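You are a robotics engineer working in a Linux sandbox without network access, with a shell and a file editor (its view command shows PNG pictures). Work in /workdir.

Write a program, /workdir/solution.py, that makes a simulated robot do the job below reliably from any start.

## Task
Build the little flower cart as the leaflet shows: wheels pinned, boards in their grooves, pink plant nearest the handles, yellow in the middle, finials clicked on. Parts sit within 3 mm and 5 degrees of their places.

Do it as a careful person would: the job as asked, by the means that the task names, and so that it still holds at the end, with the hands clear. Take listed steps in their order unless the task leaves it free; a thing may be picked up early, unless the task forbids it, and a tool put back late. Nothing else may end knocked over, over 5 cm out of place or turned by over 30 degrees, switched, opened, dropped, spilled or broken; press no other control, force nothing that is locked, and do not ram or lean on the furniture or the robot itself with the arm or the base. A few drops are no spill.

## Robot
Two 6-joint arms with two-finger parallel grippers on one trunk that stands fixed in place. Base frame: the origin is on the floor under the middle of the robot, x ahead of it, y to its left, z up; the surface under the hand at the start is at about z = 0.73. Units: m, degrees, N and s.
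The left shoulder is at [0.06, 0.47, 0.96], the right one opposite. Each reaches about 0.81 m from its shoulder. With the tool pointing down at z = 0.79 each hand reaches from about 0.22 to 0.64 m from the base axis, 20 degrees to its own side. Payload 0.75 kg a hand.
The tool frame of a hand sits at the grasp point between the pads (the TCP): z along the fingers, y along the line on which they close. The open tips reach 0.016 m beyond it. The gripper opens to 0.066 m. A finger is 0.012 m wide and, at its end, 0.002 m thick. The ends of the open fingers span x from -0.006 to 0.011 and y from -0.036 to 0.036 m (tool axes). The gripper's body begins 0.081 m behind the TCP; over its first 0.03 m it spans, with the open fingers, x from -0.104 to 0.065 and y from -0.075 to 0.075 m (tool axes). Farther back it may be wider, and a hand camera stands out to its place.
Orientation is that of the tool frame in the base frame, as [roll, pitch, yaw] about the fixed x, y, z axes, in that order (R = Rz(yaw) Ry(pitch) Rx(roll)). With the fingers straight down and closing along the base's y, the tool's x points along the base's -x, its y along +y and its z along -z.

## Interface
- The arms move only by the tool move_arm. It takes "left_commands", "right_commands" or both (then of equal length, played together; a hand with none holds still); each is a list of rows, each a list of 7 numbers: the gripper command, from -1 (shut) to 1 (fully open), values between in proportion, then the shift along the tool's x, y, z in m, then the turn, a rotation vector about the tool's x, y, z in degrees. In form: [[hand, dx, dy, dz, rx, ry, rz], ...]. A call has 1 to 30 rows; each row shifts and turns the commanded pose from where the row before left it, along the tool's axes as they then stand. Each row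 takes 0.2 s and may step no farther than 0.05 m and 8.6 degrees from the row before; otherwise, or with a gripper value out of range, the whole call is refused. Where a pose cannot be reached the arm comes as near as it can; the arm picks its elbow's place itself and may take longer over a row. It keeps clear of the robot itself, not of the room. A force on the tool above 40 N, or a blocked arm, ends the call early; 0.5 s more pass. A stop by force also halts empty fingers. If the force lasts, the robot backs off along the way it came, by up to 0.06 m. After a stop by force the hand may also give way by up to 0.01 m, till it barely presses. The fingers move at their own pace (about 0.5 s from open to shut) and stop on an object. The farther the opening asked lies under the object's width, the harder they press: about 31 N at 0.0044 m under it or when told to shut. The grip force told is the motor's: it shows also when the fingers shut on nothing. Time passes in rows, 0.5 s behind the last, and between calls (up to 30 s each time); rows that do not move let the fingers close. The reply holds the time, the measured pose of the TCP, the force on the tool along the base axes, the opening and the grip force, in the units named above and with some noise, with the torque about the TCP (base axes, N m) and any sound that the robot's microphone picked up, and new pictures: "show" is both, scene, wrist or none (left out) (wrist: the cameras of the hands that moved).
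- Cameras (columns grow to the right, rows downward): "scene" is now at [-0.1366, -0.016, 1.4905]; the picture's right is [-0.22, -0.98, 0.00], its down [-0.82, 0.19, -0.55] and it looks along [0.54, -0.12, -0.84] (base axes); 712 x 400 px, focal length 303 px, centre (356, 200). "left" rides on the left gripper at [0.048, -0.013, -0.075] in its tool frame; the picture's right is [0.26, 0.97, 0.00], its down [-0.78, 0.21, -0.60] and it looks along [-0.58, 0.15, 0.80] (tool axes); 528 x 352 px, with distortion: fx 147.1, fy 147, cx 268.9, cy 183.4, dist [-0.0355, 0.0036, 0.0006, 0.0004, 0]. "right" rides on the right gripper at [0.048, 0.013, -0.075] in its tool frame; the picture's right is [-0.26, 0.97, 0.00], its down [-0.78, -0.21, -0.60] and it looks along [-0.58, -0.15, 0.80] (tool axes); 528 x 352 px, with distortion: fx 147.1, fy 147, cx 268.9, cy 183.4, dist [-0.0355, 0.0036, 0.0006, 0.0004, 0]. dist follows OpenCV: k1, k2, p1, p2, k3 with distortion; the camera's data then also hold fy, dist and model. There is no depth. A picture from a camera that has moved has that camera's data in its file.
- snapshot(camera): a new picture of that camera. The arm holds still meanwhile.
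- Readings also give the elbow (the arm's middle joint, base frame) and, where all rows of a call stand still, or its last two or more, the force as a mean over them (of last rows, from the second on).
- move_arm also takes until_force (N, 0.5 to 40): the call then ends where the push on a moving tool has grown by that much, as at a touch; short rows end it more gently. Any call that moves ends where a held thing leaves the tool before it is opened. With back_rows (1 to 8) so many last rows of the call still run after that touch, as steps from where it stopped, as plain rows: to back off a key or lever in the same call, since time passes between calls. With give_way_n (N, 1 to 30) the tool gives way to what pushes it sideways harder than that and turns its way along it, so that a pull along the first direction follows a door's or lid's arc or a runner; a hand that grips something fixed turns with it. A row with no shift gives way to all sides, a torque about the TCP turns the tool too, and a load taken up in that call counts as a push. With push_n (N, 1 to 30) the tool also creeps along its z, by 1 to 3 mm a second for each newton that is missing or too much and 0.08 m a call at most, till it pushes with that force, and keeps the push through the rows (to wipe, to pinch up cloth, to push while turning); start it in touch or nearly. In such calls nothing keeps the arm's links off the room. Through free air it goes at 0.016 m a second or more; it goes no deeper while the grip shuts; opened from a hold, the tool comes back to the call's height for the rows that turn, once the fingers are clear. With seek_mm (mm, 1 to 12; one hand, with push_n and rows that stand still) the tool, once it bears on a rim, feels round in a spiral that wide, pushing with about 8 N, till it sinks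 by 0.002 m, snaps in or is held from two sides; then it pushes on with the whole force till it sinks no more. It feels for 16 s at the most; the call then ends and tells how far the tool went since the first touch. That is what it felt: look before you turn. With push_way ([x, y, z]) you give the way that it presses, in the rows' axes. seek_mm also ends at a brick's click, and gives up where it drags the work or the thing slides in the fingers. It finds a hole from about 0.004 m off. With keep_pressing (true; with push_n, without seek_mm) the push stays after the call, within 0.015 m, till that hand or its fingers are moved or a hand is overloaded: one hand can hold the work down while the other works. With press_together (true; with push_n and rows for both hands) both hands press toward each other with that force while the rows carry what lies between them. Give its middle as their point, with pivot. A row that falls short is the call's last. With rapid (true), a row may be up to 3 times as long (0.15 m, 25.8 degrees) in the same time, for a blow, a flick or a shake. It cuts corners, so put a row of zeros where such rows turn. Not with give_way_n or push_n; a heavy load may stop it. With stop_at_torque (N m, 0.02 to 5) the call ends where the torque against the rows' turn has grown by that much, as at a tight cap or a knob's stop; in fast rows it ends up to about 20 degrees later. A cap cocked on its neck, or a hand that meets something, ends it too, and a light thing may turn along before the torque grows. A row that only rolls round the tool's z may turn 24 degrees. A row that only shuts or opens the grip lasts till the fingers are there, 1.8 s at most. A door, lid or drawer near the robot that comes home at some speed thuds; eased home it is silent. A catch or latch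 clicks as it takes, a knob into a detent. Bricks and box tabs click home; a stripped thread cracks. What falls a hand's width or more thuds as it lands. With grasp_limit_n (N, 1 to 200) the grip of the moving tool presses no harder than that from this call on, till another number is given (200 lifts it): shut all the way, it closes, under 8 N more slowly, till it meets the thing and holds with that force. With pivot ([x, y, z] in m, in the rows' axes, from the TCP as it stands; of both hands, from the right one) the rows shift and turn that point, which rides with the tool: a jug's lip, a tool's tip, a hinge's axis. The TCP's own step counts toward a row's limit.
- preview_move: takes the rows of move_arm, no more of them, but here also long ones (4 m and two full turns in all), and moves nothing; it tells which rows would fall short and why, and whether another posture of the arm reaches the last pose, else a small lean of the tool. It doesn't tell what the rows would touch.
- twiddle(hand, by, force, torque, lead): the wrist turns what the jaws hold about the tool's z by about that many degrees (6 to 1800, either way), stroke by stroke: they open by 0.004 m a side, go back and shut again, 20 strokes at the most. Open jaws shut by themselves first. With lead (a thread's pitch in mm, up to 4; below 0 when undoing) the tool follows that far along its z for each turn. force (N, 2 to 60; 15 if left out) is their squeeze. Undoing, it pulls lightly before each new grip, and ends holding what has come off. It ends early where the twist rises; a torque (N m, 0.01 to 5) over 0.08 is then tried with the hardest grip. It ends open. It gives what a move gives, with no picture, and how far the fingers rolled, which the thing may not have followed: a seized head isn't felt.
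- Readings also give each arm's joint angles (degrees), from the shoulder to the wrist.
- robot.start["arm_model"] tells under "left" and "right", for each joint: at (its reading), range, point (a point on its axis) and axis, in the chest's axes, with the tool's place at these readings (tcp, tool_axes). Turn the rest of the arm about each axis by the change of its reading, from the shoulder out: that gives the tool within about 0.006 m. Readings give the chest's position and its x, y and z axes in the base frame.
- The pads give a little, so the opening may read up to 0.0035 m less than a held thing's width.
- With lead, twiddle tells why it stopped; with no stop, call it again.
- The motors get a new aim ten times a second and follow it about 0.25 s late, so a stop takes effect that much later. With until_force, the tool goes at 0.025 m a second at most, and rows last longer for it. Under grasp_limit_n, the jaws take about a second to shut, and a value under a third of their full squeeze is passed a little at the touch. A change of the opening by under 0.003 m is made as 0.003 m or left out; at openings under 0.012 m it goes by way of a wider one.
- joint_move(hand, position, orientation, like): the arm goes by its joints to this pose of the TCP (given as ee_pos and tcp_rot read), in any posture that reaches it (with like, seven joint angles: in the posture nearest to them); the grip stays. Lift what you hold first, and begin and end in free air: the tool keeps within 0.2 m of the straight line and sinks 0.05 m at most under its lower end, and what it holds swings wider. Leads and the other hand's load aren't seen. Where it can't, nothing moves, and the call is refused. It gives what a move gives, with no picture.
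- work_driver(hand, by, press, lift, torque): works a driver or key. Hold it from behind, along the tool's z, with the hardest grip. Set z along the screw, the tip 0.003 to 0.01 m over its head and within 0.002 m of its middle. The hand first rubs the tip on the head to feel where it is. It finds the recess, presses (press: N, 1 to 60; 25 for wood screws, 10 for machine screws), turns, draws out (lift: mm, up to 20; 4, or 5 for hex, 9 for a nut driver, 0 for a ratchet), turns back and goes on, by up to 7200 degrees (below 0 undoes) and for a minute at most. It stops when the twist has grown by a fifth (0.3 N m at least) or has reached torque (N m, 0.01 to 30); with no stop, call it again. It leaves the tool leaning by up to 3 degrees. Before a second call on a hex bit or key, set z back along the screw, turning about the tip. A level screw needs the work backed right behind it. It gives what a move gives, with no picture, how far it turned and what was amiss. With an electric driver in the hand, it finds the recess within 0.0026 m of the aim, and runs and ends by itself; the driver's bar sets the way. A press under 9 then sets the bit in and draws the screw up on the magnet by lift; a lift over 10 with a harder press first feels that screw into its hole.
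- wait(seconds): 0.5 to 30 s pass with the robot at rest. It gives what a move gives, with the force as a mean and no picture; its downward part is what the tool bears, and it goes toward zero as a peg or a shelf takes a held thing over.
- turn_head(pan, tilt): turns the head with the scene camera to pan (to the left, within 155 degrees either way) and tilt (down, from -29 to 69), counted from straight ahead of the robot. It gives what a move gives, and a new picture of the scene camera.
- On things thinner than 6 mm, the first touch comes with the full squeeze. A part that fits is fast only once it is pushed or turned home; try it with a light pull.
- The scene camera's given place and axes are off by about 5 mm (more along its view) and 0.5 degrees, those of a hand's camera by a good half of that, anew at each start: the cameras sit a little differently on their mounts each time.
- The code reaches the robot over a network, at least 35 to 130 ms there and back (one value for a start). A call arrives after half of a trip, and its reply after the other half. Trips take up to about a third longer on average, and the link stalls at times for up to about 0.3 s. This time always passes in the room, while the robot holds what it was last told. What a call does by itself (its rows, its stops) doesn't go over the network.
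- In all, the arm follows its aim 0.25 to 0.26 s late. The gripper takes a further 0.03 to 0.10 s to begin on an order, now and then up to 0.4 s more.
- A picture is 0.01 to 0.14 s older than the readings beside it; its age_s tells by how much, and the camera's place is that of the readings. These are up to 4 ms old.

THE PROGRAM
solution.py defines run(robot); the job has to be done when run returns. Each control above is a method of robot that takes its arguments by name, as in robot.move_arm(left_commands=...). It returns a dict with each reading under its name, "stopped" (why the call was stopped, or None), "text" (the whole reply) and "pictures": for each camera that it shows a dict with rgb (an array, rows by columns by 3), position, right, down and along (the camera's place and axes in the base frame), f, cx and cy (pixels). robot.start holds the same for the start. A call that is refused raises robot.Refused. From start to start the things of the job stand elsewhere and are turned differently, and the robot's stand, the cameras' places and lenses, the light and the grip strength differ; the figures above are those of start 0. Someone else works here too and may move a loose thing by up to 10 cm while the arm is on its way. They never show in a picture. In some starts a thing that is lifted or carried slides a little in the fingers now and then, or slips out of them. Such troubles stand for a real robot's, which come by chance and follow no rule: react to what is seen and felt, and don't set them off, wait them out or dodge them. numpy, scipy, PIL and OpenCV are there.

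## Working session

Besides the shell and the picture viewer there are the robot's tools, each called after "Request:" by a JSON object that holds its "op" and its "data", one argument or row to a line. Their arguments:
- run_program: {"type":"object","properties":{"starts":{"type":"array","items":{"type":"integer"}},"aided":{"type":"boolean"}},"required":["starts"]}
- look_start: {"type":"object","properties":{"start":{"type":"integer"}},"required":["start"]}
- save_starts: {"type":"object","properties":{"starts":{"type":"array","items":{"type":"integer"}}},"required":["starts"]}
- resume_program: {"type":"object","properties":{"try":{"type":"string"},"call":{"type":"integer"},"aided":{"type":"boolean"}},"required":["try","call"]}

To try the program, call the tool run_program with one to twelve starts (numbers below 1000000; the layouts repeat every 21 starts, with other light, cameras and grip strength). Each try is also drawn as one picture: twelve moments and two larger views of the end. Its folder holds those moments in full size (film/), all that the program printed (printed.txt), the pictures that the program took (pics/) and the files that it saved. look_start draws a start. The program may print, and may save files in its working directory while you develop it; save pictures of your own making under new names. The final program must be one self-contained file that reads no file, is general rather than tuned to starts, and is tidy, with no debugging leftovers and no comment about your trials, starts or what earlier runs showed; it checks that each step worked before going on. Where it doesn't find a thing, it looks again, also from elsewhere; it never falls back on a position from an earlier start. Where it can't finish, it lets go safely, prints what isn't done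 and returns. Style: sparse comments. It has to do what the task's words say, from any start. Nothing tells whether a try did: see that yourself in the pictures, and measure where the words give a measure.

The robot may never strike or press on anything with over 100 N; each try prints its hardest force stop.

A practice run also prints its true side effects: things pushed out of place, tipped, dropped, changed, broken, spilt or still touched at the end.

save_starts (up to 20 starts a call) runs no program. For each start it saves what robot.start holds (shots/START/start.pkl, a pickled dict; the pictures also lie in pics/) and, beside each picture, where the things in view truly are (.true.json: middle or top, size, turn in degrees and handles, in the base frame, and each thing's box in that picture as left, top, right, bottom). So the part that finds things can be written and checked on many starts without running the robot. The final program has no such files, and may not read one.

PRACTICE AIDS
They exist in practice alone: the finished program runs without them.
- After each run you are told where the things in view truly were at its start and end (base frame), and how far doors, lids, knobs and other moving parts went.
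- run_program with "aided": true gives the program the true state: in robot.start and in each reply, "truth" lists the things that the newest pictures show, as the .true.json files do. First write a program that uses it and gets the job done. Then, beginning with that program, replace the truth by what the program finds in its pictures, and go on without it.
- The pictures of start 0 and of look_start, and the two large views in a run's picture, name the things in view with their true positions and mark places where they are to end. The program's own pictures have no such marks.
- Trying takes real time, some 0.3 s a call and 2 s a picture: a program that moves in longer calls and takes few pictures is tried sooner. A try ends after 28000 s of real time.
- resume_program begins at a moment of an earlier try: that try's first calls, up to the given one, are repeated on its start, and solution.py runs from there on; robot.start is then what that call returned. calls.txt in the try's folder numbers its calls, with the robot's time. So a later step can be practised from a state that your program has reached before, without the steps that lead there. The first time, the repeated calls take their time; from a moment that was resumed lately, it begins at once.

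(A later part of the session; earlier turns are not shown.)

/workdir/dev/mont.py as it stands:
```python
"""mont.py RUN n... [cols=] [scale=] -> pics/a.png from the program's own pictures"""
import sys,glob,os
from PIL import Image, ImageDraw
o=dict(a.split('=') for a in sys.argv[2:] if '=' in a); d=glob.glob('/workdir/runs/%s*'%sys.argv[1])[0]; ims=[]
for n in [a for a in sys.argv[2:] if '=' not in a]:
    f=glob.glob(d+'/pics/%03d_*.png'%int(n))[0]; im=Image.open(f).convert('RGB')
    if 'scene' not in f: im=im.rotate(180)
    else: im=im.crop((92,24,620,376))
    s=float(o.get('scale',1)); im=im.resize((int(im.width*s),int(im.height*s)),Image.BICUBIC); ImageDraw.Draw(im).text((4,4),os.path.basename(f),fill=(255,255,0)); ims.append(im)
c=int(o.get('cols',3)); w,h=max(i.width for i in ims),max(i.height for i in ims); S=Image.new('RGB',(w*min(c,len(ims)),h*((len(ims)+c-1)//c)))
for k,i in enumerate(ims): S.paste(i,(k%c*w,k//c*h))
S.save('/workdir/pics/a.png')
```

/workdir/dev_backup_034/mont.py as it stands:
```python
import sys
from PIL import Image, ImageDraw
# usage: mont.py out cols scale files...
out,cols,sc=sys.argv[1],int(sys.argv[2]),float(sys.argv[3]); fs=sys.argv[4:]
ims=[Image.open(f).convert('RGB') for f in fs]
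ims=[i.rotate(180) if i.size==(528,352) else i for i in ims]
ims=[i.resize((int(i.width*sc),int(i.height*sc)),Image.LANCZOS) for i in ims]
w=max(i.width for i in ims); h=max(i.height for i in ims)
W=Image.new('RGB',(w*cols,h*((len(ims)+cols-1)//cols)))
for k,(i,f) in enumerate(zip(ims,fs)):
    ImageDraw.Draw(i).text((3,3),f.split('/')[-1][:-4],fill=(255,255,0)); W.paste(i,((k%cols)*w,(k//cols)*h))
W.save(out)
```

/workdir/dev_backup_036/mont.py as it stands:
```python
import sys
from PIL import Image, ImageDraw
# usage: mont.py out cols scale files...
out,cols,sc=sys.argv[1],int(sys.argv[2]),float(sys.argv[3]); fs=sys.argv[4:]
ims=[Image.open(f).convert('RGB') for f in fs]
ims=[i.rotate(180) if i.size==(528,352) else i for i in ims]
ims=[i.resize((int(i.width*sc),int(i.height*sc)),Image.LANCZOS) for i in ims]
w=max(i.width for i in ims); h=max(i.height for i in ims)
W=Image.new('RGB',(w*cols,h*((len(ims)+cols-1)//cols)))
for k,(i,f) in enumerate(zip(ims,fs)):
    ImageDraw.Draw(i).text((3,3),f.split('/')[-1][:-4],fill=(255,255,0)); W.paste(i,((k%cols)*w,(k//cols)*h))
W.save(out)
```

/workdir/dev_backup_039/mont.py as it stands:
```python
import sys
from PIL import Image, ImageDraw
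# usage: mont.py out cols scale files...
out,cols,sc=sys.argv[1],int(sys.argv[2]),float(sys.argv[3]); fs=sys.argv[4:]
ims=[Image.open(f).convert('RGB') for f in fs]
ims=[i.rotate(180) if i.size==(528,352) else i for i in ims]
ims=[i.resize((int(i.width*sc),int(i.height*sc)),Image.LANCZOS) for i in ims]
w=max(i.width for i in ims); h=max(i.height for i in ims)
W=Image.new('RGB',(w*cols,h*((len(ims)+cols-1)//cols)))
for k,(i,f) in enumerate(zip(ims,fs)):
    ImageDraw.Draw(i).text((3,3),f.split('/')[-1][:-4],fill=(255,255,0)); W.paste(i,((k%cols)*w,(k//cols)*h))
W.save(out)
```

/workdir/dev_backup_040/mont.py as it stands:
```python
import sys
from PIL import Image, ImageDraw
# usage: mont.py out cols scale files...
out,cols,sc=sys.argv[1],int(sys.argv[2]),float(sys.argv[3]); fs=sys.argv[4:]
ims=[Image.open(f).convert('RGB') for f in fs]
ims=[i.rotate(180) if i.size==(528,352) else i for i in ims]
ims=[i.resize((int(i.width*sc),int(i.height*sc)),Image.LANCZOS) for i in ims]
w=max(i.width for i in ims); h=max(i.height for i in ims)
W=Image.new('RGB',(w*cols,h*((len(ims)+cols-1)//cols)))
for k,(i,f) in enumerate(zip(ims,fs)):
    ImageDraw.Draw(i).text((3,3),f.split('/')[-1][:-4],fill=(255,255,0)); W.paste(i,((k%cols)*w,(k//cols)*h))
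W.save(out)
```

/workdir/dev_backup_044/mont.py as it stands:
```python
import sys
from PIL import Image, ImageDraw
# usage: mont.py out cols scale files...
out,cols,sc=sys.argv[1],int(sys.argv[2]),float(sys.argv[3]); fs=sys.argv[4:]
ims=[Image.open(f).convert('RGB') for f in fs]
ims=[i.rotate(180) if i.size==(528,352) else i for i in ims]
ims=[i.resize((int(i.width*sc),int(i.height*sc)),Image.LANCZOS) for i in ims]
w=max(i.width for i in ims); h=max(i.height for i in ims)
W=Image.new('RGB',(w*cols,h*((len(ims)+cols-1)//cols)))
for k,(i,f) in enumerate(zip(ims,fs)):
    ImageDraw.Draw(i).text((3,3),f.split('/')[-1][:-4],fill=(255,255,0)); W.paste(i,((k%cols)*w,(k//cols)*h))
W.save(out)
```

View /workdir/pics/a.png

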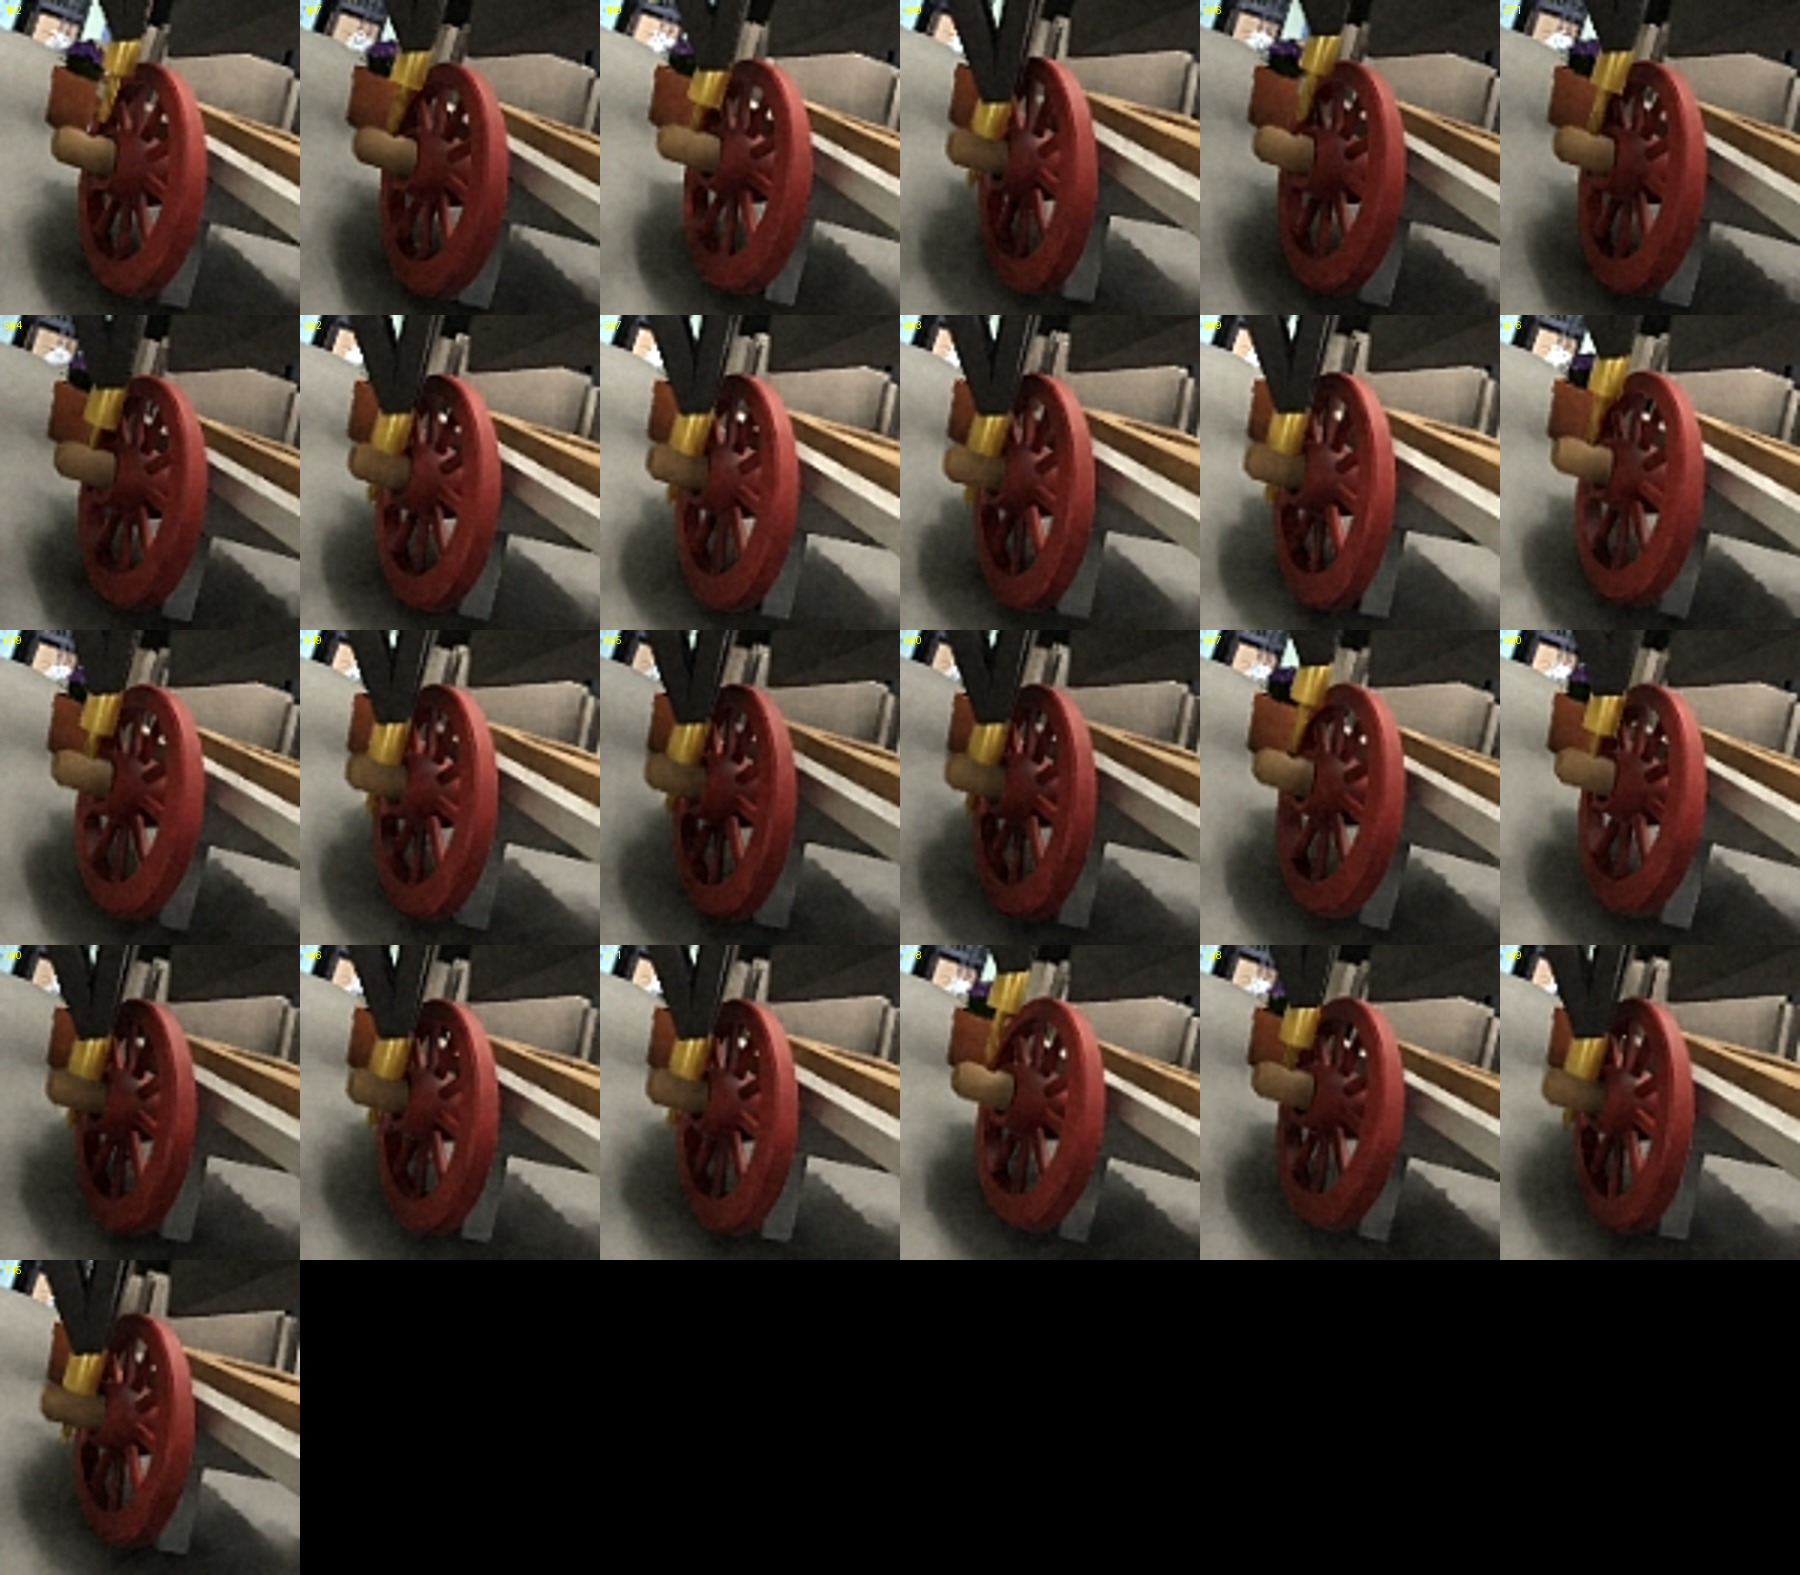

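```bash
cd /workdir && cat dev/25_edges.py | sed -n 1,260p; sed -n '/^class Slot/,$p' dev/40_world.py dev/55_plan.py | head -50
```

```text
# ---------------------------------------------------------------- model edges against picture edges

def shade(colour, normal):
    return np.log(COLOURS[colour] * (0.63 + 0.37 * normal[..., 2:]) + 25)


class Edges:
    """The visible edge points of some of the bodies, with the step in colour expected across each."""

    def __init__(self, view, cam, bodies, wanted):
        eye, lines = cam[:3, 3], []
        for k, (shape, T) in enumerate(bodies[i] for i in wanted):
            far = max(np.linalg.norm(put(T, shape.centre) - eye), 0.08)
            step = 2.0 ** (round(2 * np.log2(3 * far / view.f[0])) / 2)
            local, tangent = shape.outline(put(inv(T), eye), step)
            lines.append((np.full(len(local), k), local, *put(inv(cam) @ T, [local, local + tangent * step / 100])))
        owner, local, p, beside = map(np.concatenate, zip(*lines))
        uv = view.project(p)
        run = (view.project(beside) - uv) * 100
        keep = view.shows(p) & (np.linalg.norm(run, axis=1) > 0.3)
        owner, local, uv, run, far = owner[keep], local[keep], uv[keep], run[keep], np.linalg.norm(p[keep], axis=1)
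        normal, body = unit(run) @ [[0, 1], [-1, 0]], np.take(wanted, owner)

        def look(k, side):
            at = np.r_[uv[k] - side * normal[k], uv[k] + side * normal[k]]
            return zip(*(np.split(x, 2) for x in cast(bodies, eye, view.rays(at) @ cam[:3, :3].T)))

        (ta, ca, na, wa), (tb, cb, nb, wb) = look(slice(None), 0.06)
        slack = 0.001 + far * 0.012
        on = ((wa == body) & (abs(ta - far) < slack)) | ((wb == body) & (abs(tb - far) < slack))
        marked = (ca != cb) | ((abs(ta - tb) > 0.004) | ((na * nb).sum(1) < 0.75)) & (ca != BRASS)
        k = np.flatnonzero(on & marked & (np.minimum(ta, tb) > far - slack) & ((ca != BLACK) | (cb != BLACK)))
        (_, ca2, na2, _), (_, cb2, nb2, _) = look(k, 1.7)
        ca, cb, na, nb = ca[k], cb[k], na[k], nb[k]
        clean = (ca == ca2) & (cb == cb2) & ((na * na2).sum(1) > 0.45) & ((nb * nb2).sum(1) > 0.45)
        change = shade(cb, np.where(clean[:, None], nb2, nb)) - shade(ca, np.where(clean[:, None], na2, na))
        light = change.mean(1, keepdims=True)
        hue, unknown = change - light, (ca * cb == UNKNOWN) & (np.maximum(ca, cb) != BLACK)
        tint = np.linalg.norm(hue, axis=1)
        self.either = np.where(unknown, tint < 0.25, (tint < 0.12) & (abs(light[:, 0]) < 0.2))
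        self.shiny = ((ca == BRASS) | (cb == BRASS)) & (np.maximum(ca, cb) != BLACK)
        self.way = unit(np.where(self.either[:, None], 1, hue + 0.3 * light * ~(unknown | self.shiny)[:, None]))
        self.expected = np.maximum((change * self.way).sum(1), 0.2)
        self.weight = np.minimum(np.linalg.norm(run[k], axis=1) / 3, 1) * np.where(clean, 1, 0.3) / (1 + self.either)
        self.owner, self.local, self.uv, self.normal = owner[k], local[k], uv[k], normal[k]
        self.seen = np.bincount(self.owner, self.weight, len(wanted))
        self.trust = self.weight / (1 + self.seen[self.owner] / 150)

    def match(self, view, reach):
        """Three candidate offsets (px along the normal) for each point, and their strengths."""
        steps, n = np.arange(-2 * reach - 1, 2 * reach + 2) / 2, self.normal[:, None]
        at = self.uv[:, None] + n * steps[:, None]
        s = ((view.sample(view.log, at + n) - view.sample(view.log, at - n)) * self.way[:, None]).sum(-1)
        s = np.where(self.either[:, None], abs(s), s)
        s = s / (abs(s) + 0.35 * self.expected[:, None])
        peak = np.where((s[:, 1:-1] >= s[:, :-2]) & (s[:, 1:-1] > s[:, 2:]), s[:, 1:-1], 0)
        best = np.argsort(-peak, 1)[:, :3]
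        strength, where = np.take_along_axis(peak, best, 1), steps[1:-1][best]
        fine = where[..., None] + np.arange(-5, 6) / 2
        at = self.uv[:, None, None] + n[:, None] * fine[..., None]
        raw = view.sample(view.linear, at)
        if self.shiny.any():
            raw[self.shiny] = np.einsum('nijk,nk->nij', view.sample(view.log, at[self.shiny]), self.way[self.shiny])[..., None]
        slope = ((raw[:, :, 4:] - raw[:, :, :-4]) * (raw[:, :, 8:9] - raw[:, :, 2:3])).sum(-1)
        j = slope[..., 1:-1].argmax(-1)[..., None]
        a, b, c = (np.take_along_axis(slope, j + i, -1)[..., 0] for i in range(3))
        sub = np.clip(0.5 * (a - c) / np.minimum(a - 2 * b + c, -1e-12), -1, 1)
        return where + (j[..., 0] - 2 + sub) / 2, np.where(strength > 0.3, strength, 0)


class Fit:
    """Nudges a camera and some bodies (six numbers each in y, prior covariance `spread`) till the edges agree.

    `riders` are the bodies that move with the camera. `match` is the share of the edges that was found.
    """

    def __init__(self, view, cam, bodies, wanted, spread, riders):
        self.view, self.cam, self.bodies, self.wanted, self.riders = view, cam, bodies, wanted, riders
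        self.spread = self.after = spread
        self.firm, self.y = np.linalg.inv(spread), np.zeros(len(spread))
        self.match = self.score = self.vague = 0.0
        self.matches, self.good = np.zeros(len(wanted)), np.zeros(len(wanted), bool)
        self.trace()

    def placed(self, y):
        return nudged(self.cam, y[:6]), [nudged(self.bodies[i][1], d) for i, d in zip(self.wanted, y[6:].reshape(-1, 6))]

    def trace(self):
        cam, poses = self.placed(self.y)
        bodies = [(shape, poses[self.wanted.index(i)] if i in self.wanted else cam @ inv(self.cam) @ T if i in self.riders else T)
                  for i, (shape, T) in enumerate(self.bodies)]
        self.edges = Edges(self.view, cam, bodies, self.wanted)
        self.seen = self.edges.seen.sum()

    def pixels(self, y):
        """Where the edge points fall for y, and how they move with it."""
        (cam, poses), e, n = self.placed(y), self.edges, len(self.edges.owner)
        T = np.array(poses)[e.owner]
        points = np.einsum('nij,nj->ni', T[:, :3, :3], e.local) + T[:, :3, 3]
        p = put(inv(cam), points)
        uv = self.view.project(p)
        D = np.stack([self.view.project(p + 1e-5 * axis) - uv for axis in cam[:3, :3]], -1) / 1e-5
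        J = np.zeros((n, 2, len(poses) + 1, 6))
        J[:, :, 0] = -np.concatenate([D, cross((points - cam[:3, 3])[:, None], D)], -1)
        J[np.arange(n), :, e.owner + 1] = np.concatenate([D, cross((points - T[:, :3, 3])[:, None], D)], -1)
        return uv, J.reshape(n, 2, len(y))

    def refine(self, y, reach, scales):
        """Robust least squares on the picture's edges within reach (px); returns y and its score."""
        e = self.edges
        e.uv = self.pixels(y)[0]
        found, strength = e.match(self.view, reach)
        rows = np.arange(len(found))
        for scale in scales:
            uv, J = self.pixels(y)
            J = np.einsum('nij,ni->nj', J, e.normal)
            miss = found - ((uv - e.uv) * e.normal).sum(1)[:, None]
            like = strength ** 2 / (1 + (miss / scale) ** 2) ** 2
            best = like.argmax(1)
            self.miss, self.like = miss[rows, best], like[rows, best]
            w = e.trust * self.like / max(scale, 0.6) ** 2
            self.after = np.linalg.inv(self.firm + (J.T * w) @ J)
            y = y + self.after @ (J.T @ (w * self.miss) - self.firm @ y)
        return y, (e.weight * self.like).sum() - 0.5 * y @ self.firm @ y

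    def settle(self, y):
        if self.vague > 4:
            y = self.refine(y, 7, (4, 3))[0]
        return self.refine(self.refine(y, 4, (2.5, 1.5))[0], 2, (1, 0.8))

    def foreseen(self, trust=1.0):
        """The covariance that a good picture would leave."""
        J = np.einsum('nij,ni->nj', self.pixels(self.y)[1], self.edges.normal)
        return np.linalg.inv(self.firm + trust * (J.T * self.edges.trust) @ J)

    def guesses(self, root, weights, tries):
        """A few well separated values of y that suit the picture, by an annealed random search along the columns of root."""
        rng, e = np.random.default_rng(1), self.edges
        k = rng.choice(len(weights), min(np.count_nonzero(weights), 250), replace=False, p=weights / weights.sum())
        uv, J = self.pixels(self.y)
        across = np.einsum('nij,ni->nj', J[k], e.normal[k]) @ root / np.sqrt(len(k))
        _, size, modes = np.linalg.svd(across, full_matrices=False)
        self.vague = max(self.vague, size[0])
        if size[0] < 1:
            return []
        size, root = size[size > 0.4], root @ modes[size > 0.4].T
        move = (J[k] @ root).reshape(-1, len(size))
        probe = (e.normal[k][:, :, None] * e.way[k][:, None]).reshape(-1, 6).astype(np.float32)
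        blurs = [blur for blur in (4, 4, 3, 3, 2, 2, 1.5, 1.5, 1) if blur < max(size[0] * 0.7, 1.6)]
        count = 50 + int(tries * min(1, size[0] / 8) ** 1.5)
        z = rng.normal(size=(count, len(size))) * 1.5 * (size > min(blurs[0] / 2, size[0] / 3))
        for blur in blurs:
            at = uv[k] + (z @ move.T).reshape(len(z), -1, 2)
            s = sum(np.einsum('ijk,jk->ij', self.view.sample(g, at), probe[:, 3 * i:3 * i + 3])
                    for i, g in enumerate(self.view.slopes(blur)))
            s = np.where(e.either[k], abs(s), s)
            score = (s / (abs(s) + 0.35 * e.expected[k])).mean(1) - 0.002 * (z * z).sum(1)
            rest, kept = z[np.argsort(-score)[:300]], []
            while len(rest) and len(kept) < 6 * blur:
                kept.append(rest[0])
                rest = rest[np.linalg.norm((rest - rest[0]) * size, axis=1) > blur]
            z = np.repeat(kept, 40, 0)
            jitter = rng.normal(size=z.shape) * np.minimum(0.6 * blur / size, 0.7) * (rng.random(z.shape) < size / blur)
            z += jitter * (np.arange(len(z)) % 40 > 0)[:, None]
        return [self.y + root @ z for z in kept[:4]]

    def choose(self, trials):
        self.y = max(trials, key=lambda trial: trial[1])[0]

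    def polish(self):
        e = self.edges
        self.y, self.score = self.refine(self.y, 3, (1.2, 0.8, 0.6, 0.5))
        hit = (self.like > 0.04) & (abs(self.miss) < 0.8)
        hits, total = (np.bincount(e.owner, e.weight ** 2 * counted, len(e.seen)) for counted in (hit, 1))
        self.match, self.matches = hits.sum() / total.sum(), hits / (total + 1e-9)

    def run(self, tries=2500):
        if self.seen > 2:
            self.choose(map(self.settle, [self.y] + self.guesses(np.linalg.cholesky(self.spread), self.edges.trust, tries)))
            self.trace()
        if self.seen <= 2:
            return self
        self.polish()
        e = self.edges
        if self.vague > 3:
            for k in np.flatnonzero((self.matches < 0.75) & (e.seen > 12) & (len(e.seen) > 1)):
                own = slice(6 * k + 6, 6 * k + 12)
                root = 1.3 * np.eye(len(self.y))[:, own] @ np.linalg.cholesky(np.linalg.inv(self.firm[own, own]))
                guesses = self.guesses(root, e.trust * (e.owner == k), tries)[:2]
                self.choose(self.refine(y, 3, (2, 1.2, 0.8)) for y in [self.y] + guesses)
            self.choose([self.refine(self.y, 2, (1, 0.8)), self.settle(self.y)])
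            self.polish()
        self.good = (e.seen > 3) & (self.matches > min(0.38 + 0.02 * self.vague, 0.55))
        self.good &= e.seen[self.good].sum() > max(min(3 + 2 * self.vague, 30), 0.25 * self.seen)
        if self.good.any() and not self.good[e.owner].all():
            e.trust *= self.good[e.owner]
            self.y = self.refine(self.y, 2, (0.6, 0.5))[0]
        return self
class Slot:
    """A part's place on the chassis (mm). It goes in against the direction `out`, by `depth` from the first touch,
    and finds its way in from `play` off; on its way there it keeps `clear` above that. It is home within `slack`."""

    def __init__(self, name, place, depth, play, clear=12, R=UPRIGHT, out=EZ, slack=1.8):
        self.name, self.T, self.out = name, pose(np.multiply(place, MM), R), out
        self.depth, self.play, self.clear, self.slack = depth * MM, play * MM, clear * MM, slack * MM
        self.part, self.fast, self.redone = None, False, 0

    def filled(self):
        return self.part is not None and self.part.parent is not None and not self.part.held()


def leaflet_steps():
    sides = (-1, 1)
    return [*(Slot('wheel', (40, s * 62.2, 39), 40.8, 3, 8, rx(90), s * EY, 0.8) for s in sides[::-1]),
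            *(Slot('linch pin', (40, s * 80.8, 45), 19, 0.5) for s in sides),
            Slot('tail board', (-90, 0, 75), 34, 0.4, R=rz(90)),
            *(Slot('side board', (0, s * 42, 75), 34, 0.4) for s in sides),
            *(Slot(name + ' plant', (x, 0, 56), 8, 1.8, 45) for name, x in zip(PLANTS, (-53, 0, 53))),
            *(Slot('pole', (s * 109, 0, 56), 24, 1.5, 30) for s in sides),
            Slot('canopy', (0, 0, 153), 24, 1.8),
            *(Slot('finial', (s * 109, 0, 214), 8, 1.4, slack=2.8) for s in sides)]


# ---------------------------------------------------------------- choosing arm and grasp

DRAGGED = EZ * MM


class Site:
    """A pose at which a part is taken or put; `out` is the shift that takes it clear of there.

    A hold far off the middle will do only where the part is dragged. The giver is the arm that holds it out.
    Coming at a part in a way that has failed more than once costs extra.
    """

    def __init__(self, part, T, out, taking=False, slot=None, giver=None):
        self.part, self.T, self.out, self.slot, self.giver = part, T, out, slot, giver
        self.grips, self.costs, self.checked = part.kind.taking if taking else part.kind.holding, {}, set()
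        self.shunned = part.shunned if taking else []

    def stops(self, g, turn):
        """The tool's poses at the part, backed off from it, and with the part taken clear."""
        tools = self.T @ self.grips[g, turn]
        return np.array([tools, tools @ self.part.kind.backing[g, 0], pose(self.out) @ tools])

    def cost(self, arm):
        """For each grasp and turn; what the hand would hit counts only once it is checked."""
        if arm not in self.costs:
```

```bash
cd /workdir && python dev/mont.py 044_start108 494 513 519 528 538 542 546 555 560 564 574 582 scale=0.9
```

```text
(no output)
```

View /workdir/pics/a.png

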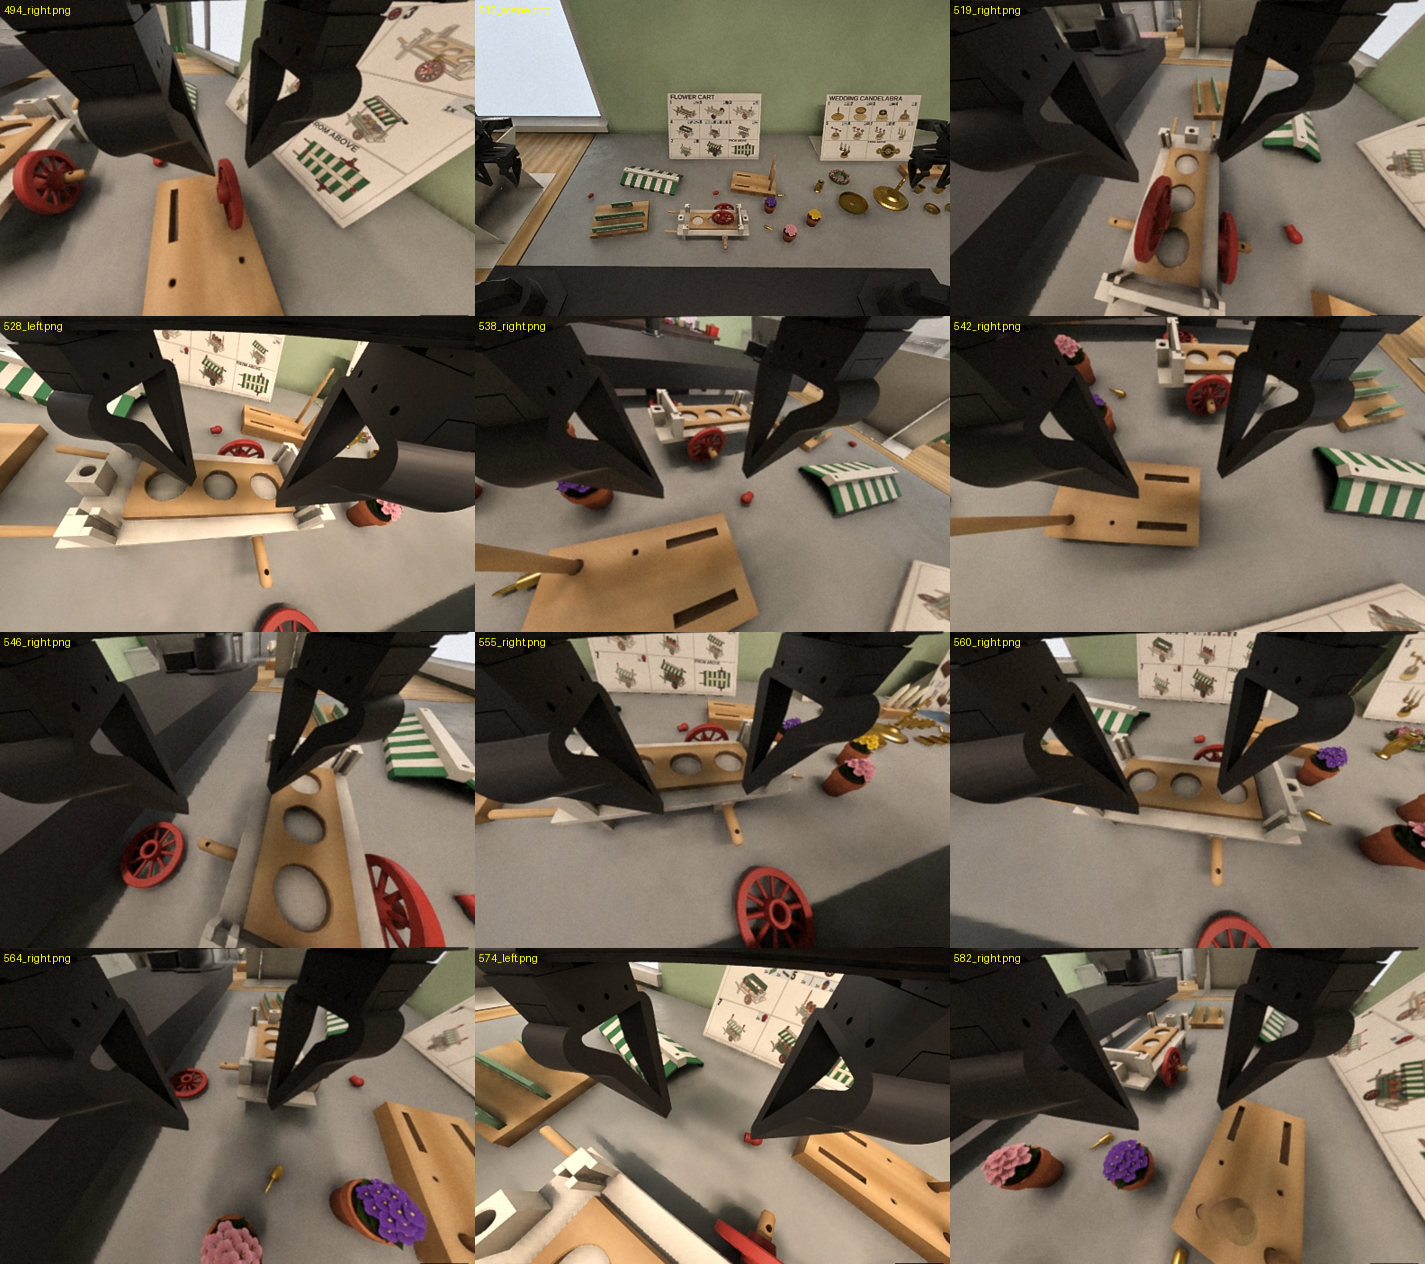

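```bash
cd /workdir && sed -n 1,66p dev/30_shapes.py; grep -n "PLINTH" dev/*.py | head; sed -n '/^class Room/,/^def viewpoints/p' dev/55_plan.py dev/50_arm.py dev/40_world.py | head -150
```

```text
# ---------------------------------------------------------------- the kit and the robot as solids

def chassis():
    """Origin on the table under the deck's middle; the handles point along -x."""
    seats = [Cone(WOOD, (x, 0, 56), (x, 0, 64), 18.1) for x in (-53, 0, 53)]
    pin_holes = [Cone(DARK, (40, y, 30), (40, y, 48), 2.5, edges=False) for y in (-80.8, 80.8)]
    solids = [box(WHITE, (-119, 119), (-50, 50), (48, 56)), box(WOOD, (-81, 81), (-32, 32), (56, 64), cuts=seats),
              box(WHITE, (87, 93), (-38.5, 38.5), (56, 94)), box(WHITE, (31, 49), (-49.8, 49.8), (30, 48)),
              Cone(WOOD, (40, -89, 39), (40, 89, 39), 6, cuts=pin_holes)]
    marks, a = [], np.arange(12) * np.pi / 6
    for s in (-1, 1):
        solids += [box(WHITE, (s * 100, s * 118), (-11, 11), (56, 80), cuts=[
                       Cone(DARK, (s * 109, 0, 56), (s * 109, 0, 78.7), 5.4),
                       Cone(WHITE, (s * 109, 0, 78.7), (s * 109, 0, 80), 5.4, 6.7, edges=False)]),
                   Cone(WOOD, (-119, s * 38, 52), (-160, s * 38, 58.5), 4),
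                   box(WHITE, (-106, -94), (s * 30, s * 42), (0, 48)),
                   box(WHITE, (34, 46), (s * 28, s * 34), (0, 30), edges=False),
                   Cone(WOOD, (40, s * 89, 39), (40, s * 92, 39), 6, 3.8)]
        marks.append(np.c_[40 + 2.5 * np.cos(a), s * 80.8 + 2.5 * np.sin(a), 39 + np.sqrt(36 - (2.5 * np.cos(a)) ** 2)])
        for t in (-1, 1):
            solids.append(box(WHITE, (s * 82, s * 98), (t * 34, t * 50), (56, 90), cuts=[
                box(DARK, (s * 82, s * 86.6), (t * 38.6, t * 45.4), (56, 90)),
                box(DARK, (s * 86.6, s * 93.4), (t * 34, t * 38.6), (56, 90))]))
    return Shape(solids, marks)


def wheel():
    bore = [Cone(DARK, (0, 0, -11), (0, 0, 11), 6.4, edges=False)]
    bore += [Cone(DARK, (0, 0, s * 9.6), (0, 0, s * 11), 6.4, 7.8, edges=False) for s in (-1, 1)]
    rim = Cone(RED, (0, 0, -4), (0, 0, 4), 36.6, cuts=[Cone(RED, (0, 0, -4), (0, 0, 4), 29)])
    return Shape([rim] + lathe(RED, [(-11, 10), (0, 12.6), (11, 10)], cuts=bore))


def board(half):
    return Shape([box(SAGE, (-half, half), (-3, 3), (-19, 19)),
                  box(WHITE, (7.5 - half, half - 7.5), (-3.1, 3.1), (-2.3, 2.3))])


def plant(colour):
    soil = [Cone(DARK, (0, 0, 40), (0, 0, 43.5), 20.5)]
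    return Shape([*lathe(CLAY, [(0, 16.3), (32, 21.2)]), Cone(CLAY, (0, 0, 32), (0, 0, 43.5), 23, cuts=soil),
                  *lathe(DARK, [(40, 12), (55, 17)], edges=False),
                  *lathe(colour, [(55, 20.5), (63, 18.5), (71, 7)], edges=False)])


def canopy():
    solids = [box(WHITE, (-121, 121), (-9, 9), (33, 49),
                  cuts=[Cone(DARK, (x, 0, 33), (x, 0, 49), 3.6) for x in (-109, 109)])]
    for s, k in itertools.product((-1, 1), range(11)):
        colour, xs = (GREEN, WHITE)[k % 2], (22 * k - 121, 22 * k - 99)
        slope = pose((0, 0, 41.3 * MM), rz(90 - 90 * s) @ rx(-25.5))
        solids += [box(colour, xs, (9, 61), (-2, 0), T=slope), box(colour, xs, (s * 53, s * 55), (0, 15), edges=False)]
    return Shape(solids)


def finger(s):
    """In the tool's axes, with the jaws shut."""
    sections = [(16, -1.65, 8.45, -0.1, 1.74), (-36, -20.7, 18.6, 5.24, 24.8), (-44, -23, 26, 6, 25.5),
                (-58, -25, 28, 7, 27), (-81, -23, 22, 8, 27)]
    sections = [(z, x0, x1, s * y0, s * y1) for z, x0, x1, y0, y1 in sections]
    return Shape([Block(BLACK, a, b, edges=a[0] > 0) for a, b in zip(sections, sections[1:])])


CHASSIS, WHEEL, CANOPY = chassis(), wheel(), canopy()
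dev/30_shapes.py:87:PLINTH = Shape([box(BLACK, (-300, 183), (-650, 650), (0, 96), edges=False)])
dev/60_eyes.py:49:        Thing(world, 'plinth', PLINTH, T=pose((0, 0, TABLE)))
dev/t8.py:15:    head=Thing(w,'head',None,None,cam,sigmas(4,0.5)); Thing(w,'plinth',PLINTH,None,pose((0,0,TABLE)))
dev/t9.py:10:ims=[]; STAT=[]; STRIP=Shape([box(WHITE,(0,3),(-210,210),(0,60))]); PLINTH=Shape([box(BLACK, (-300, 210), (-650, 650), (90, 100))])
dev/t9.py:23:    head=Thing(w,'head',None,None,cam,sigmas(4,0.5)); Thing(w,'plinth',PLINTH,None,pose((0,0,TABLE)))
class Room:
    """What one arm has to keep clear of. The other arm gets a wider berth, or the robot refuses to move."""

    def __init__(self, arm, without=(), more=(), alone=False):
        self.arm, world = arm, arm.world
        without = [arm, *without, *(world.arms if alone else ())]
        self.bodies = [(t.shape, t.pose()) for t in world.solids() if not any(map(t.rides_on, without))]
        self.bodies += [*more, *((shape, pose()) for shape in (BEYOND, *world.strangers)), *(() if alone else world.links(arm))]
        self.limbs = [body for body in self.bodies if body[0] in (PALM, LINK, *FINGERS)]

    def clearance(self, postures, balls):
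        points, radii = [], []
        for q in postures:
            _, places, T = chain(self.arm.shoulder, q)
            points += [put(T, balls[:, :3]), np.linspace(places[2], places[3], 8)]
            radii += [balls[:, 3], np.full(8, 0.05)]
        points, radii = np.concatenate(points), np.concatenate(radii)
        return min((points[:, 2] - radii).min() - TABLE, gaps(self.bodies, points, radii).min(),
                   gaps(self.limbs, points, radii + self.arm.world.berth).min())

    def between(self, a, b):
        n = int(max(np.linalg.norm((b - a) * LEVER) / 0.02, abs(b - a).max() / 6.5)) + 1
        return list(np.linspace(a, b, n + 1)[1:])

    def raised(self, q):
        """Postures like q with the hand backed off, higher up or drawn in."""
        _, places, T = chain(self.arm.shoulder, q)
        inward = unit((self.arm.shoulder - places[3]) * (1, 1, 0))
        shifts = [EZ * up + inward * back
                  for up, back in ((0.05, 0), (0.05, 0.03), (0.11, 0.03), (0.11, 0.09), (0.18, 0.08), (0.22, 0.18))]
        for by in shifts + [-0.05 * T[:3, 2], 0.08 * inward]:
            p = solve(self.arm.shoulder, shifted(T, by))
            if p[2] > LOWEST[2] - 5:
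                yield np.clip(np.r_[p[:3], q[3:] if abs(p[3] - q[3]) > 40 else p[3:]], LOWEST - 5, HIGHEST + LEEWAY)

    def route(self, goal, balls, effort):
        """Postures from here to the goal that keep well clear, or None. Trees are grown from both ends till they meet."""
        ends, rng = (self.arm.posture(), goal), np.random.default_rng(0)
        gap = [self.clearance([q], balls) for q in ends]

        def far(a, b):
            return np.linalg.norm((a - b) * LEVER)

        def free(a, b):
            steps = self.between(a, b)
            return all(self.clearance([q], balls) > min(0.02, *(g - 0.002 + 0.08 * far(q, end) for end, g in zip(ends, gap)))
                       for _, q in sorted(enumerate(steps), key=lambda step: (step[0] * 0.618 + 0.5) % 1))

        trees = [[[end]] + [[end, q] for q in self.raised(end) if free(end, q)] for end in ends]
        pairs = sorted(itertools.product(*trees),
                       key=lambda pair: sum(map(far, pair[0] + pair[1][:0:-1], pair[0][1:] + pair[1][::-1])))
        for i in range(effort):
            for out, back in pairs:
                if free(out[-1], back[-1]):
                    way, postures = out + back[::-1], []
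                    while len(way) > 1:
                        k = next(k for k in range(len(way) - 1, 0, -1) if k == 1 or free(way[0], way[k]))
                        postures, way = postures + self.between(way[0], way[k]), way[k:]
                    return postures
            mine, others, pairs = trees[i % 2], trees[1 - i % 2], []
            twig = mine[int(len(mine) * rng.random() ** 0.6)]
            pull = (0, -10, 5, 0, 0, 0) + 0.2 * (ends[1 - i % 2] - twig[-1])
            q = np.clip(twig[-1] + rng.random() * (rng.normal(size=6) * (12, 12, 18, 20, 18, 30) + pull), LOWEST, HIGHEST)
            if chain(self.arm.shoulder, q)[1][3, 0] > 0.1 and free(twig[-1], q):
                mine.append(twig + [q])
                pairs = [(mine[-1], min(others, key=lambda other: far(other[-1], q)))[::1 - 2 * (i % 2)]]
        return None


# ---------------------------------------------------------------- ways to hold the parts

ROUGH = 5  # the least cost of a hold that is good only for moving a part about on the table


def pinch(point, closing, approach, depth):
    """The tool's pose with its fingertips `depth` mm beyond a point."""
    y, z = unit(closing), unit(approach)
    R = np.stack([cross(y, z), y, z], 1)
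    return pose((np.array(point) + z * depth) * MM - R @ PAD, R)


class Grasp:
    """T is the tool's pose on the part. With skew, the fingers come at a slant and the part rights itself in them."""

    def __init__(self, T, width, spare, cost=0.0, skew=0):
        self.held, self.width, self.opening, self.skew = T, width * MM, min(width + spare, 66) * MM, skew
        self.T = T @ pose(PAD) @ pose(R=rx(skew)) @ pose(-PAD)
        self.cost, self.rough = cost + (skew / 14) ** 2, cost >= ROUGH


class Kind:
    """A sort of part: how it can lie, its grasps, the turns that leave it the same, and the points that go in first."""

    def __init__(self, shape, rests, grasps=(), turns=(np.eye(3),), tips=()):
        self.shape, self.rests, self.grasps, self.tips = shape, rests, grasps, np.multiply(tips, MM)
        for g in grasps:
            points = put(inv(g.held), skin(shape, 0.008, 0)[:, :3])
            g.back = PAD[2] + 0.012 - points[np.linalg.norm(points[:, :2], axis=1) < 0.025, 2].min(initial=-0.012)
        self.turns, self.costs = np.array([pose(R=R) for R in turns]), np.array([g.cost for g in grasps])
        self.balanced = np.array([abs(put(g.held, PAD)[0]) < 0.06 for g in grasps], bool)
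        self.fine = self.balanced & np.array([not g.rough for g in grasps], bool)
        taking, holding, self.backing = (np.reshape(poses, (-1, 1, 4, 4)) for poses in (
            [g.T for g in grasps], [g.held for g in grasps], [pose((0, 0, -g.back)) for g in grasps]))
        self.taking, self.holding = self.turns @ taking, self.turns @ holding


def leaning(point, width, spare, depth, tilts, cost=0.0, skews=(0,), turned=np.eye(3), blind=0.25):
    """Pinches from above; `blind` is the cost of a tilt that puts the camera right over the part."""
    return [Grasp(pinch(point, turned @ EY, turned @ ry(tilt) @ -EZ, depth), width, spare,
                  cost + blind * max(1 - abs(tilt - 30) / 35, 0), skew) for tilt in tilts for skew in skews]


def end_on(low, high):
    return [Grasp(pinch((0, 0, (low + high) / 2), s * EZ, -EX, depth), high - low, 12, ROUGH + 2 - depth)
            for s in (1, -1) for depth in (2, 0)]


def lying(point, width, spare, angles, depth=0, tilts=(-41, -46, -52)):
    """Rough holds for a thing on its side, with the jaws at an angle to the line across it; flat ones reach farthest."""
    return [g for a in angles for flip in (0, 180)
            for g in leaning(point, width, spare, depth, tilts, ROUGH + 2 - depth, turned=rx(a + flip) @ ry(90))]


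ROUND, HALF, UPRIGHT = [rz(a) for a in range(0, 360, 10)], [rz(0), rz(180)], np.eye(3)
TILTS = (0, 15, -15, 30, -30, 42, -42, 55, -55)
ANY_TILT = [*range(-64, 65, 8), *(s * tilt for tilt in range(72, 150, 10) for s in (1, -1))]
SKEWS, STANDING = (0, 8, -8, 14, -14, 20, -20), [Rest(UPRIGHT, 360)]


def propped(tip, *angles):
    return [Rest(tip(angle), 360, PROPPED) for angle in angles]


def board_kind(shape, off_middle, near_end):
    """Held by its faces; one that lies flat is first taken by its edges."""
    grasps = [g for x in (0, off_middle, -off_middle)
              for g in leaning((x, 0, 12), 6, 18, 4, TILTS[:7], (x * MM / shape.high[0]) ** 2 * 2)]
    grasps += [g for s in (1, -1) for g in leaning((s * near_end, 0, 0), 38, 14, 1.2, TILTS[:5], 1, (0, 14, -14), rx(90))]
    rests = [Rest(rx(90), 180), Rest(UPRIGHT, 180, 15), *propped(rx, 30, 60), *propped(lambda a: ry(a) @ rx(90), 15)]
    return Kind(shape, rests, grasps, HALF + [R @ rx(180) for R in HALF], [(s * shape.high[0] / MM, 0, -19) for s in (-1, 1)])


KINDS = {
    'wheel rack': Kind(WHEEL_RACK, STANDING,
                       [g for a in (0, 180) for g in leaning((-30, 0, 22), 51, 5, 1, TILTS[:7], turned=rz(a))]
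                       + [g for a in (0, 180) for x in (-26, -45, -64) for y in (-42.2, 42.2)
                          for g in leaning((x, y, 22), 15.5, 6, 1, TILTS[:7], 0.5, (0, 14, -14, 22, -22, 30, -30), rz(a))]),
    'board rack': Kind(BOARD_RACK, STANDING),
    'chassis': Kind(CHASSIS, STANDING, [g for x in (-26.5, 26.5) for a in (90, -90)
                                        for g in leaning((x, 0, 60), 17, 18, 1, TILTS[:7], turned=rz(a))]),
```

```bash
cd /workdir && sed -n '/^class Site/,$p' dev/55_plan.py; sed -n '/^def pinch/,/^class Kind/p' dev/55_plan.py; sed -n '/^class Grasp/,/^def /p' dev/55_plan.py | head -30
```

```text
class Site:
    """A pose at which a part is taken or put; `out` is the shift that takes it clear of there.

    A hold far off the middle will do only where the part is dragged. The giver is the arm that holds it out.
    Coming at a part in a way that has failed more than once costs extra.
    """

    def __init__(self, part, T, out, taking=False, slot=None, giver=None):
        self.part, self.T, self.out, self.slot, self.giver = part, T, out, slot, giver
        self.grips, self.costs, self.checked = part.kind.taking if taking else part.kind.holding, {}, set()
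        self.shunned = part.shunned if taking else []

    def stops(self, g, turn):
        """The tool's poses at the part, backed off from it, and with the part taken clear."""
        tools = self.T @ self.grips[g, turn]
        return np.array([tools, tools @ self.part.kind.backing[g, 0], pose(self.out) @ tools])

    def cost(self, arm):
        """For each grasp and turn; what the hand would hit counts only once it is checked."""
        if arm not in self.costs:
            self.costs[arm] = np.full(self.grips.shape[:2], np.inf)
            kind, free = self.part.kind, arm is not self.giver and arm.load in (None, self.part)
            apt = kind.fine if self.slot else kind.balanced | (self.out is DRAGGED)
            down = np.nonzero((self.grips[..., :3, 2] @ self.T[2, :3] < -0.35) & apt[:, None] & free)
            stops = self.stops(*down)
            failures = sum((stops[0, :, :3, :3] * R).sum((1, 2)) > 2.6 for R in self.shunned)
            self.costs[arm][down] = arm.strain(stops).mean(0) + 3 * np.clip(failures - 1, 0, 3)
        return self.costs[arm]

    def check(self, arm, g, turn):
        if (arm, g, turn) in self.checked:
            return True
        self.checked.add((arm, g, turn))
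        part, grasp = self.part, self.part.kind.grasps[g]
        at, backed, lifted = arm.postures(self.stops(g, turn))
        itself = [(t.shape, self.T @ inv(part.pose()) @ t.pose()) for t in arm.world.solids()
                  if t.rides_on(part) and (t is not part or t.shape not in (CHASSIS, WHEEL) and self.out is not DRAGGED)]
        if self.giver:
            itself += self.giver.bodies(self.T @ inv(part.T))
        gap = min(Room(arm, [part], itself, True).clearance(np.linspace(at, backed, 3), hand_beads(grasp.opening)),
                  Room(arm, [part], (), True).clearance(np.linspace(at, lifted, 4)[1:], hand_beads(grasp.width)))
        self.costs[arm][g, turn] += np.inf if gap < -0.001 else (max(0.004 - gap, 0) / 0.003) ** 2
        return False


class InHand(Site):
    def __init__(self, arm):
        self.part, self.holder = arm.load, arm

    def cost(self, arm):
        return np.array([[0 if arm is self.holder and g is arm.grasp else np.inf] for g in self.part.kind.grasps])

    def check(self, arm, g, turn):
        return True


class Move:
    """The cheapest way for an arm to bring a part from one site to another."""

    def __init__(self, arm, source, target):
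        self.arm, self.source, self.target, self.part = arm, source, target, source.part
        kind, tables = self.part.kind, (source.cost(arm), target.cost(arm))
        costs = kind.costs + tables[0].min(1) + tables[1].min(1)
        self.g = costs.argmin()
        self.cost, self.grasp, self.picks = costs[self.g], kind.grasps[self.g], [t[self.g].argmin() for t in tables]
        self.turns = kind.turns[self.picks]

    def checked(self):
        return all(site.check(self.arm, self.g, turn) for site, turn in zip((self.source, self.target), self.picks))


def cheapest(arms, routes, limit=40):
    """The moves of the best among routes (extra cost, [(source, target), ...]), or None."""
    heap = sorted((extra, i) for i, (extra, _) in enumerate(routes))
    while heap:
        bound, i = heapq.heappop(heap)
        moves = [min((Move(arm, *leg) for arm in arms), key=lambda m: m.cost) for leg in routes[i][1]]
        cost = routes[i][0] + sum(m.cost for m in moves)
        if cost <= bound + 1e-9 and all(m.checked() for m in moves):
            return moves
        if cost < limit:
            heapq.heappush(heap, (cost, i))
    return None


def viewpoints(arm, target, near, far):
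    """Poses of the tool whose camera shows a point past the fingers, with the directions of view and the distances."""
    rng, n = np.random.default_rng(2), 10000
    R = Rotation.from_euler('ZYZ', rng.random((n, 3)) * (360, 75, 360) + (0, 105, 0), degrees=True).as_matrix()
    down, distance = rng.uniform(5, 62, n) * DEG, rng.uniform(near, far, n)
    ray = unit(np.c_[-np.sin(down), rng.uniform(-0.6, 0.6, n) * down, np.cos(down)])
    fingers = [(shape, pose((0, s * WIDEST / 2, 0))) for s, shape in zip((-1, 1), FINGERS)]
    past = np.min([gaps(fingers, arm.mount[:3, 3] + ray * d, 0.14 * d) for d in (0.05, 0.07, 0.09, 0.105)], 0) > 0
    tools = np.tile(np.eye(4), (n, 1, 1))
    tools[:, :3, :3] = R
    tools[:, :3, 3] = target - np.einsum('nij,nj->ni', R, arm.mount[:3, 3] + ray * distance[:, None])
    return tools[past], np.einsum('nij,nj->ni', R, ray)[past], distance[past]
def pinch(point, closing, approach, depth):
    """The tool's pose with its fingertips `depth` mm beyond a point."""
    y, z = unit(closing), unit(approach)
    R = np.stack([cross(y, z), y, z], 1)
    return pose((np.array(point) + z * depth) * MM - R @ PAD, R)


class Grasp:
    """T is the tool's pose on the part. With skew, the fingers come at a slant and the part rights itself in them."""

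    def __init__(self, T, width, spare, cost=0.0, skew=0):
        self.held, self.width, self.opening, self.skew = T, width * MM, min(width + spare, 66) * MM, skew
        self.T = T @ pose(PAD) @ pose(R=rx(skew)) @ pose(-PAD)
        self.cost, self.rough = cost + (skew / 14) ** 2, cost >= ROUGH


class Kind:
class Grasp:
    """T is the tool's pose on the part. With skew, the fingers come at a slant and the part rights itself in them."""

    def __init__(self, T, width, spare, cost=0.0, skew=0):
        self.held, self.width, self.opening, self.skew = T, width * MM, min(width + spare, 66) * MM, skew
        self.T = T @ pose(PAD) @ pose(R=rx(skew)) @ pose(-PAD)
        self.cost, self.rough = cost + (skew / 14) ** 2, cost >= ROUGH


class Kind:
    """A sort of part: how it can lie, its grasps, the turns that leave it the same, and the points that go in first."""

    def __init__(self, shape, rests, grasps=(), turns=(np.eye(3),), tips=()):
        self.shape, self.rests, self.grasps, self.tips = shape, rests, grasps, np.multiply(tips, MM)
        for g in grasps:
            points = put(inv(g.held), skin(shape, 0.008, 0)[:, :3])
            g.back = PAD[2] + 0.012 - points[np.linalg.norm(points[:, :2], axis=1) < 0.025, 2].min(initial=-0.012)
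        self.turns, self.costs = np.array([pose(R=R) for R in turns]), np.array([g.cost for g in grasps])
        self.balanced = np.array([abs(put(g.held, PAD)[0]) < 0.06 for g in grasps], bool)
        self.fine = self.balanced & np.array([not g.rough for g in grasps], bool)
        taking, holding, self.backing = (np.reshape(poses, (-1, 1, 4, 4)) for poses in (
            [g.T for g in grasps], [g.held for g in grasps], [pose((0, 0, -g.back)) for g in grasps]))
        self.taking, self.holding = self.turns @ taking, self.turns @ holding


def leaning(point, width, spare, depth, tilts, cost=0.0, skews=(0,), turned=np.eye(3), blind=0.25):
```

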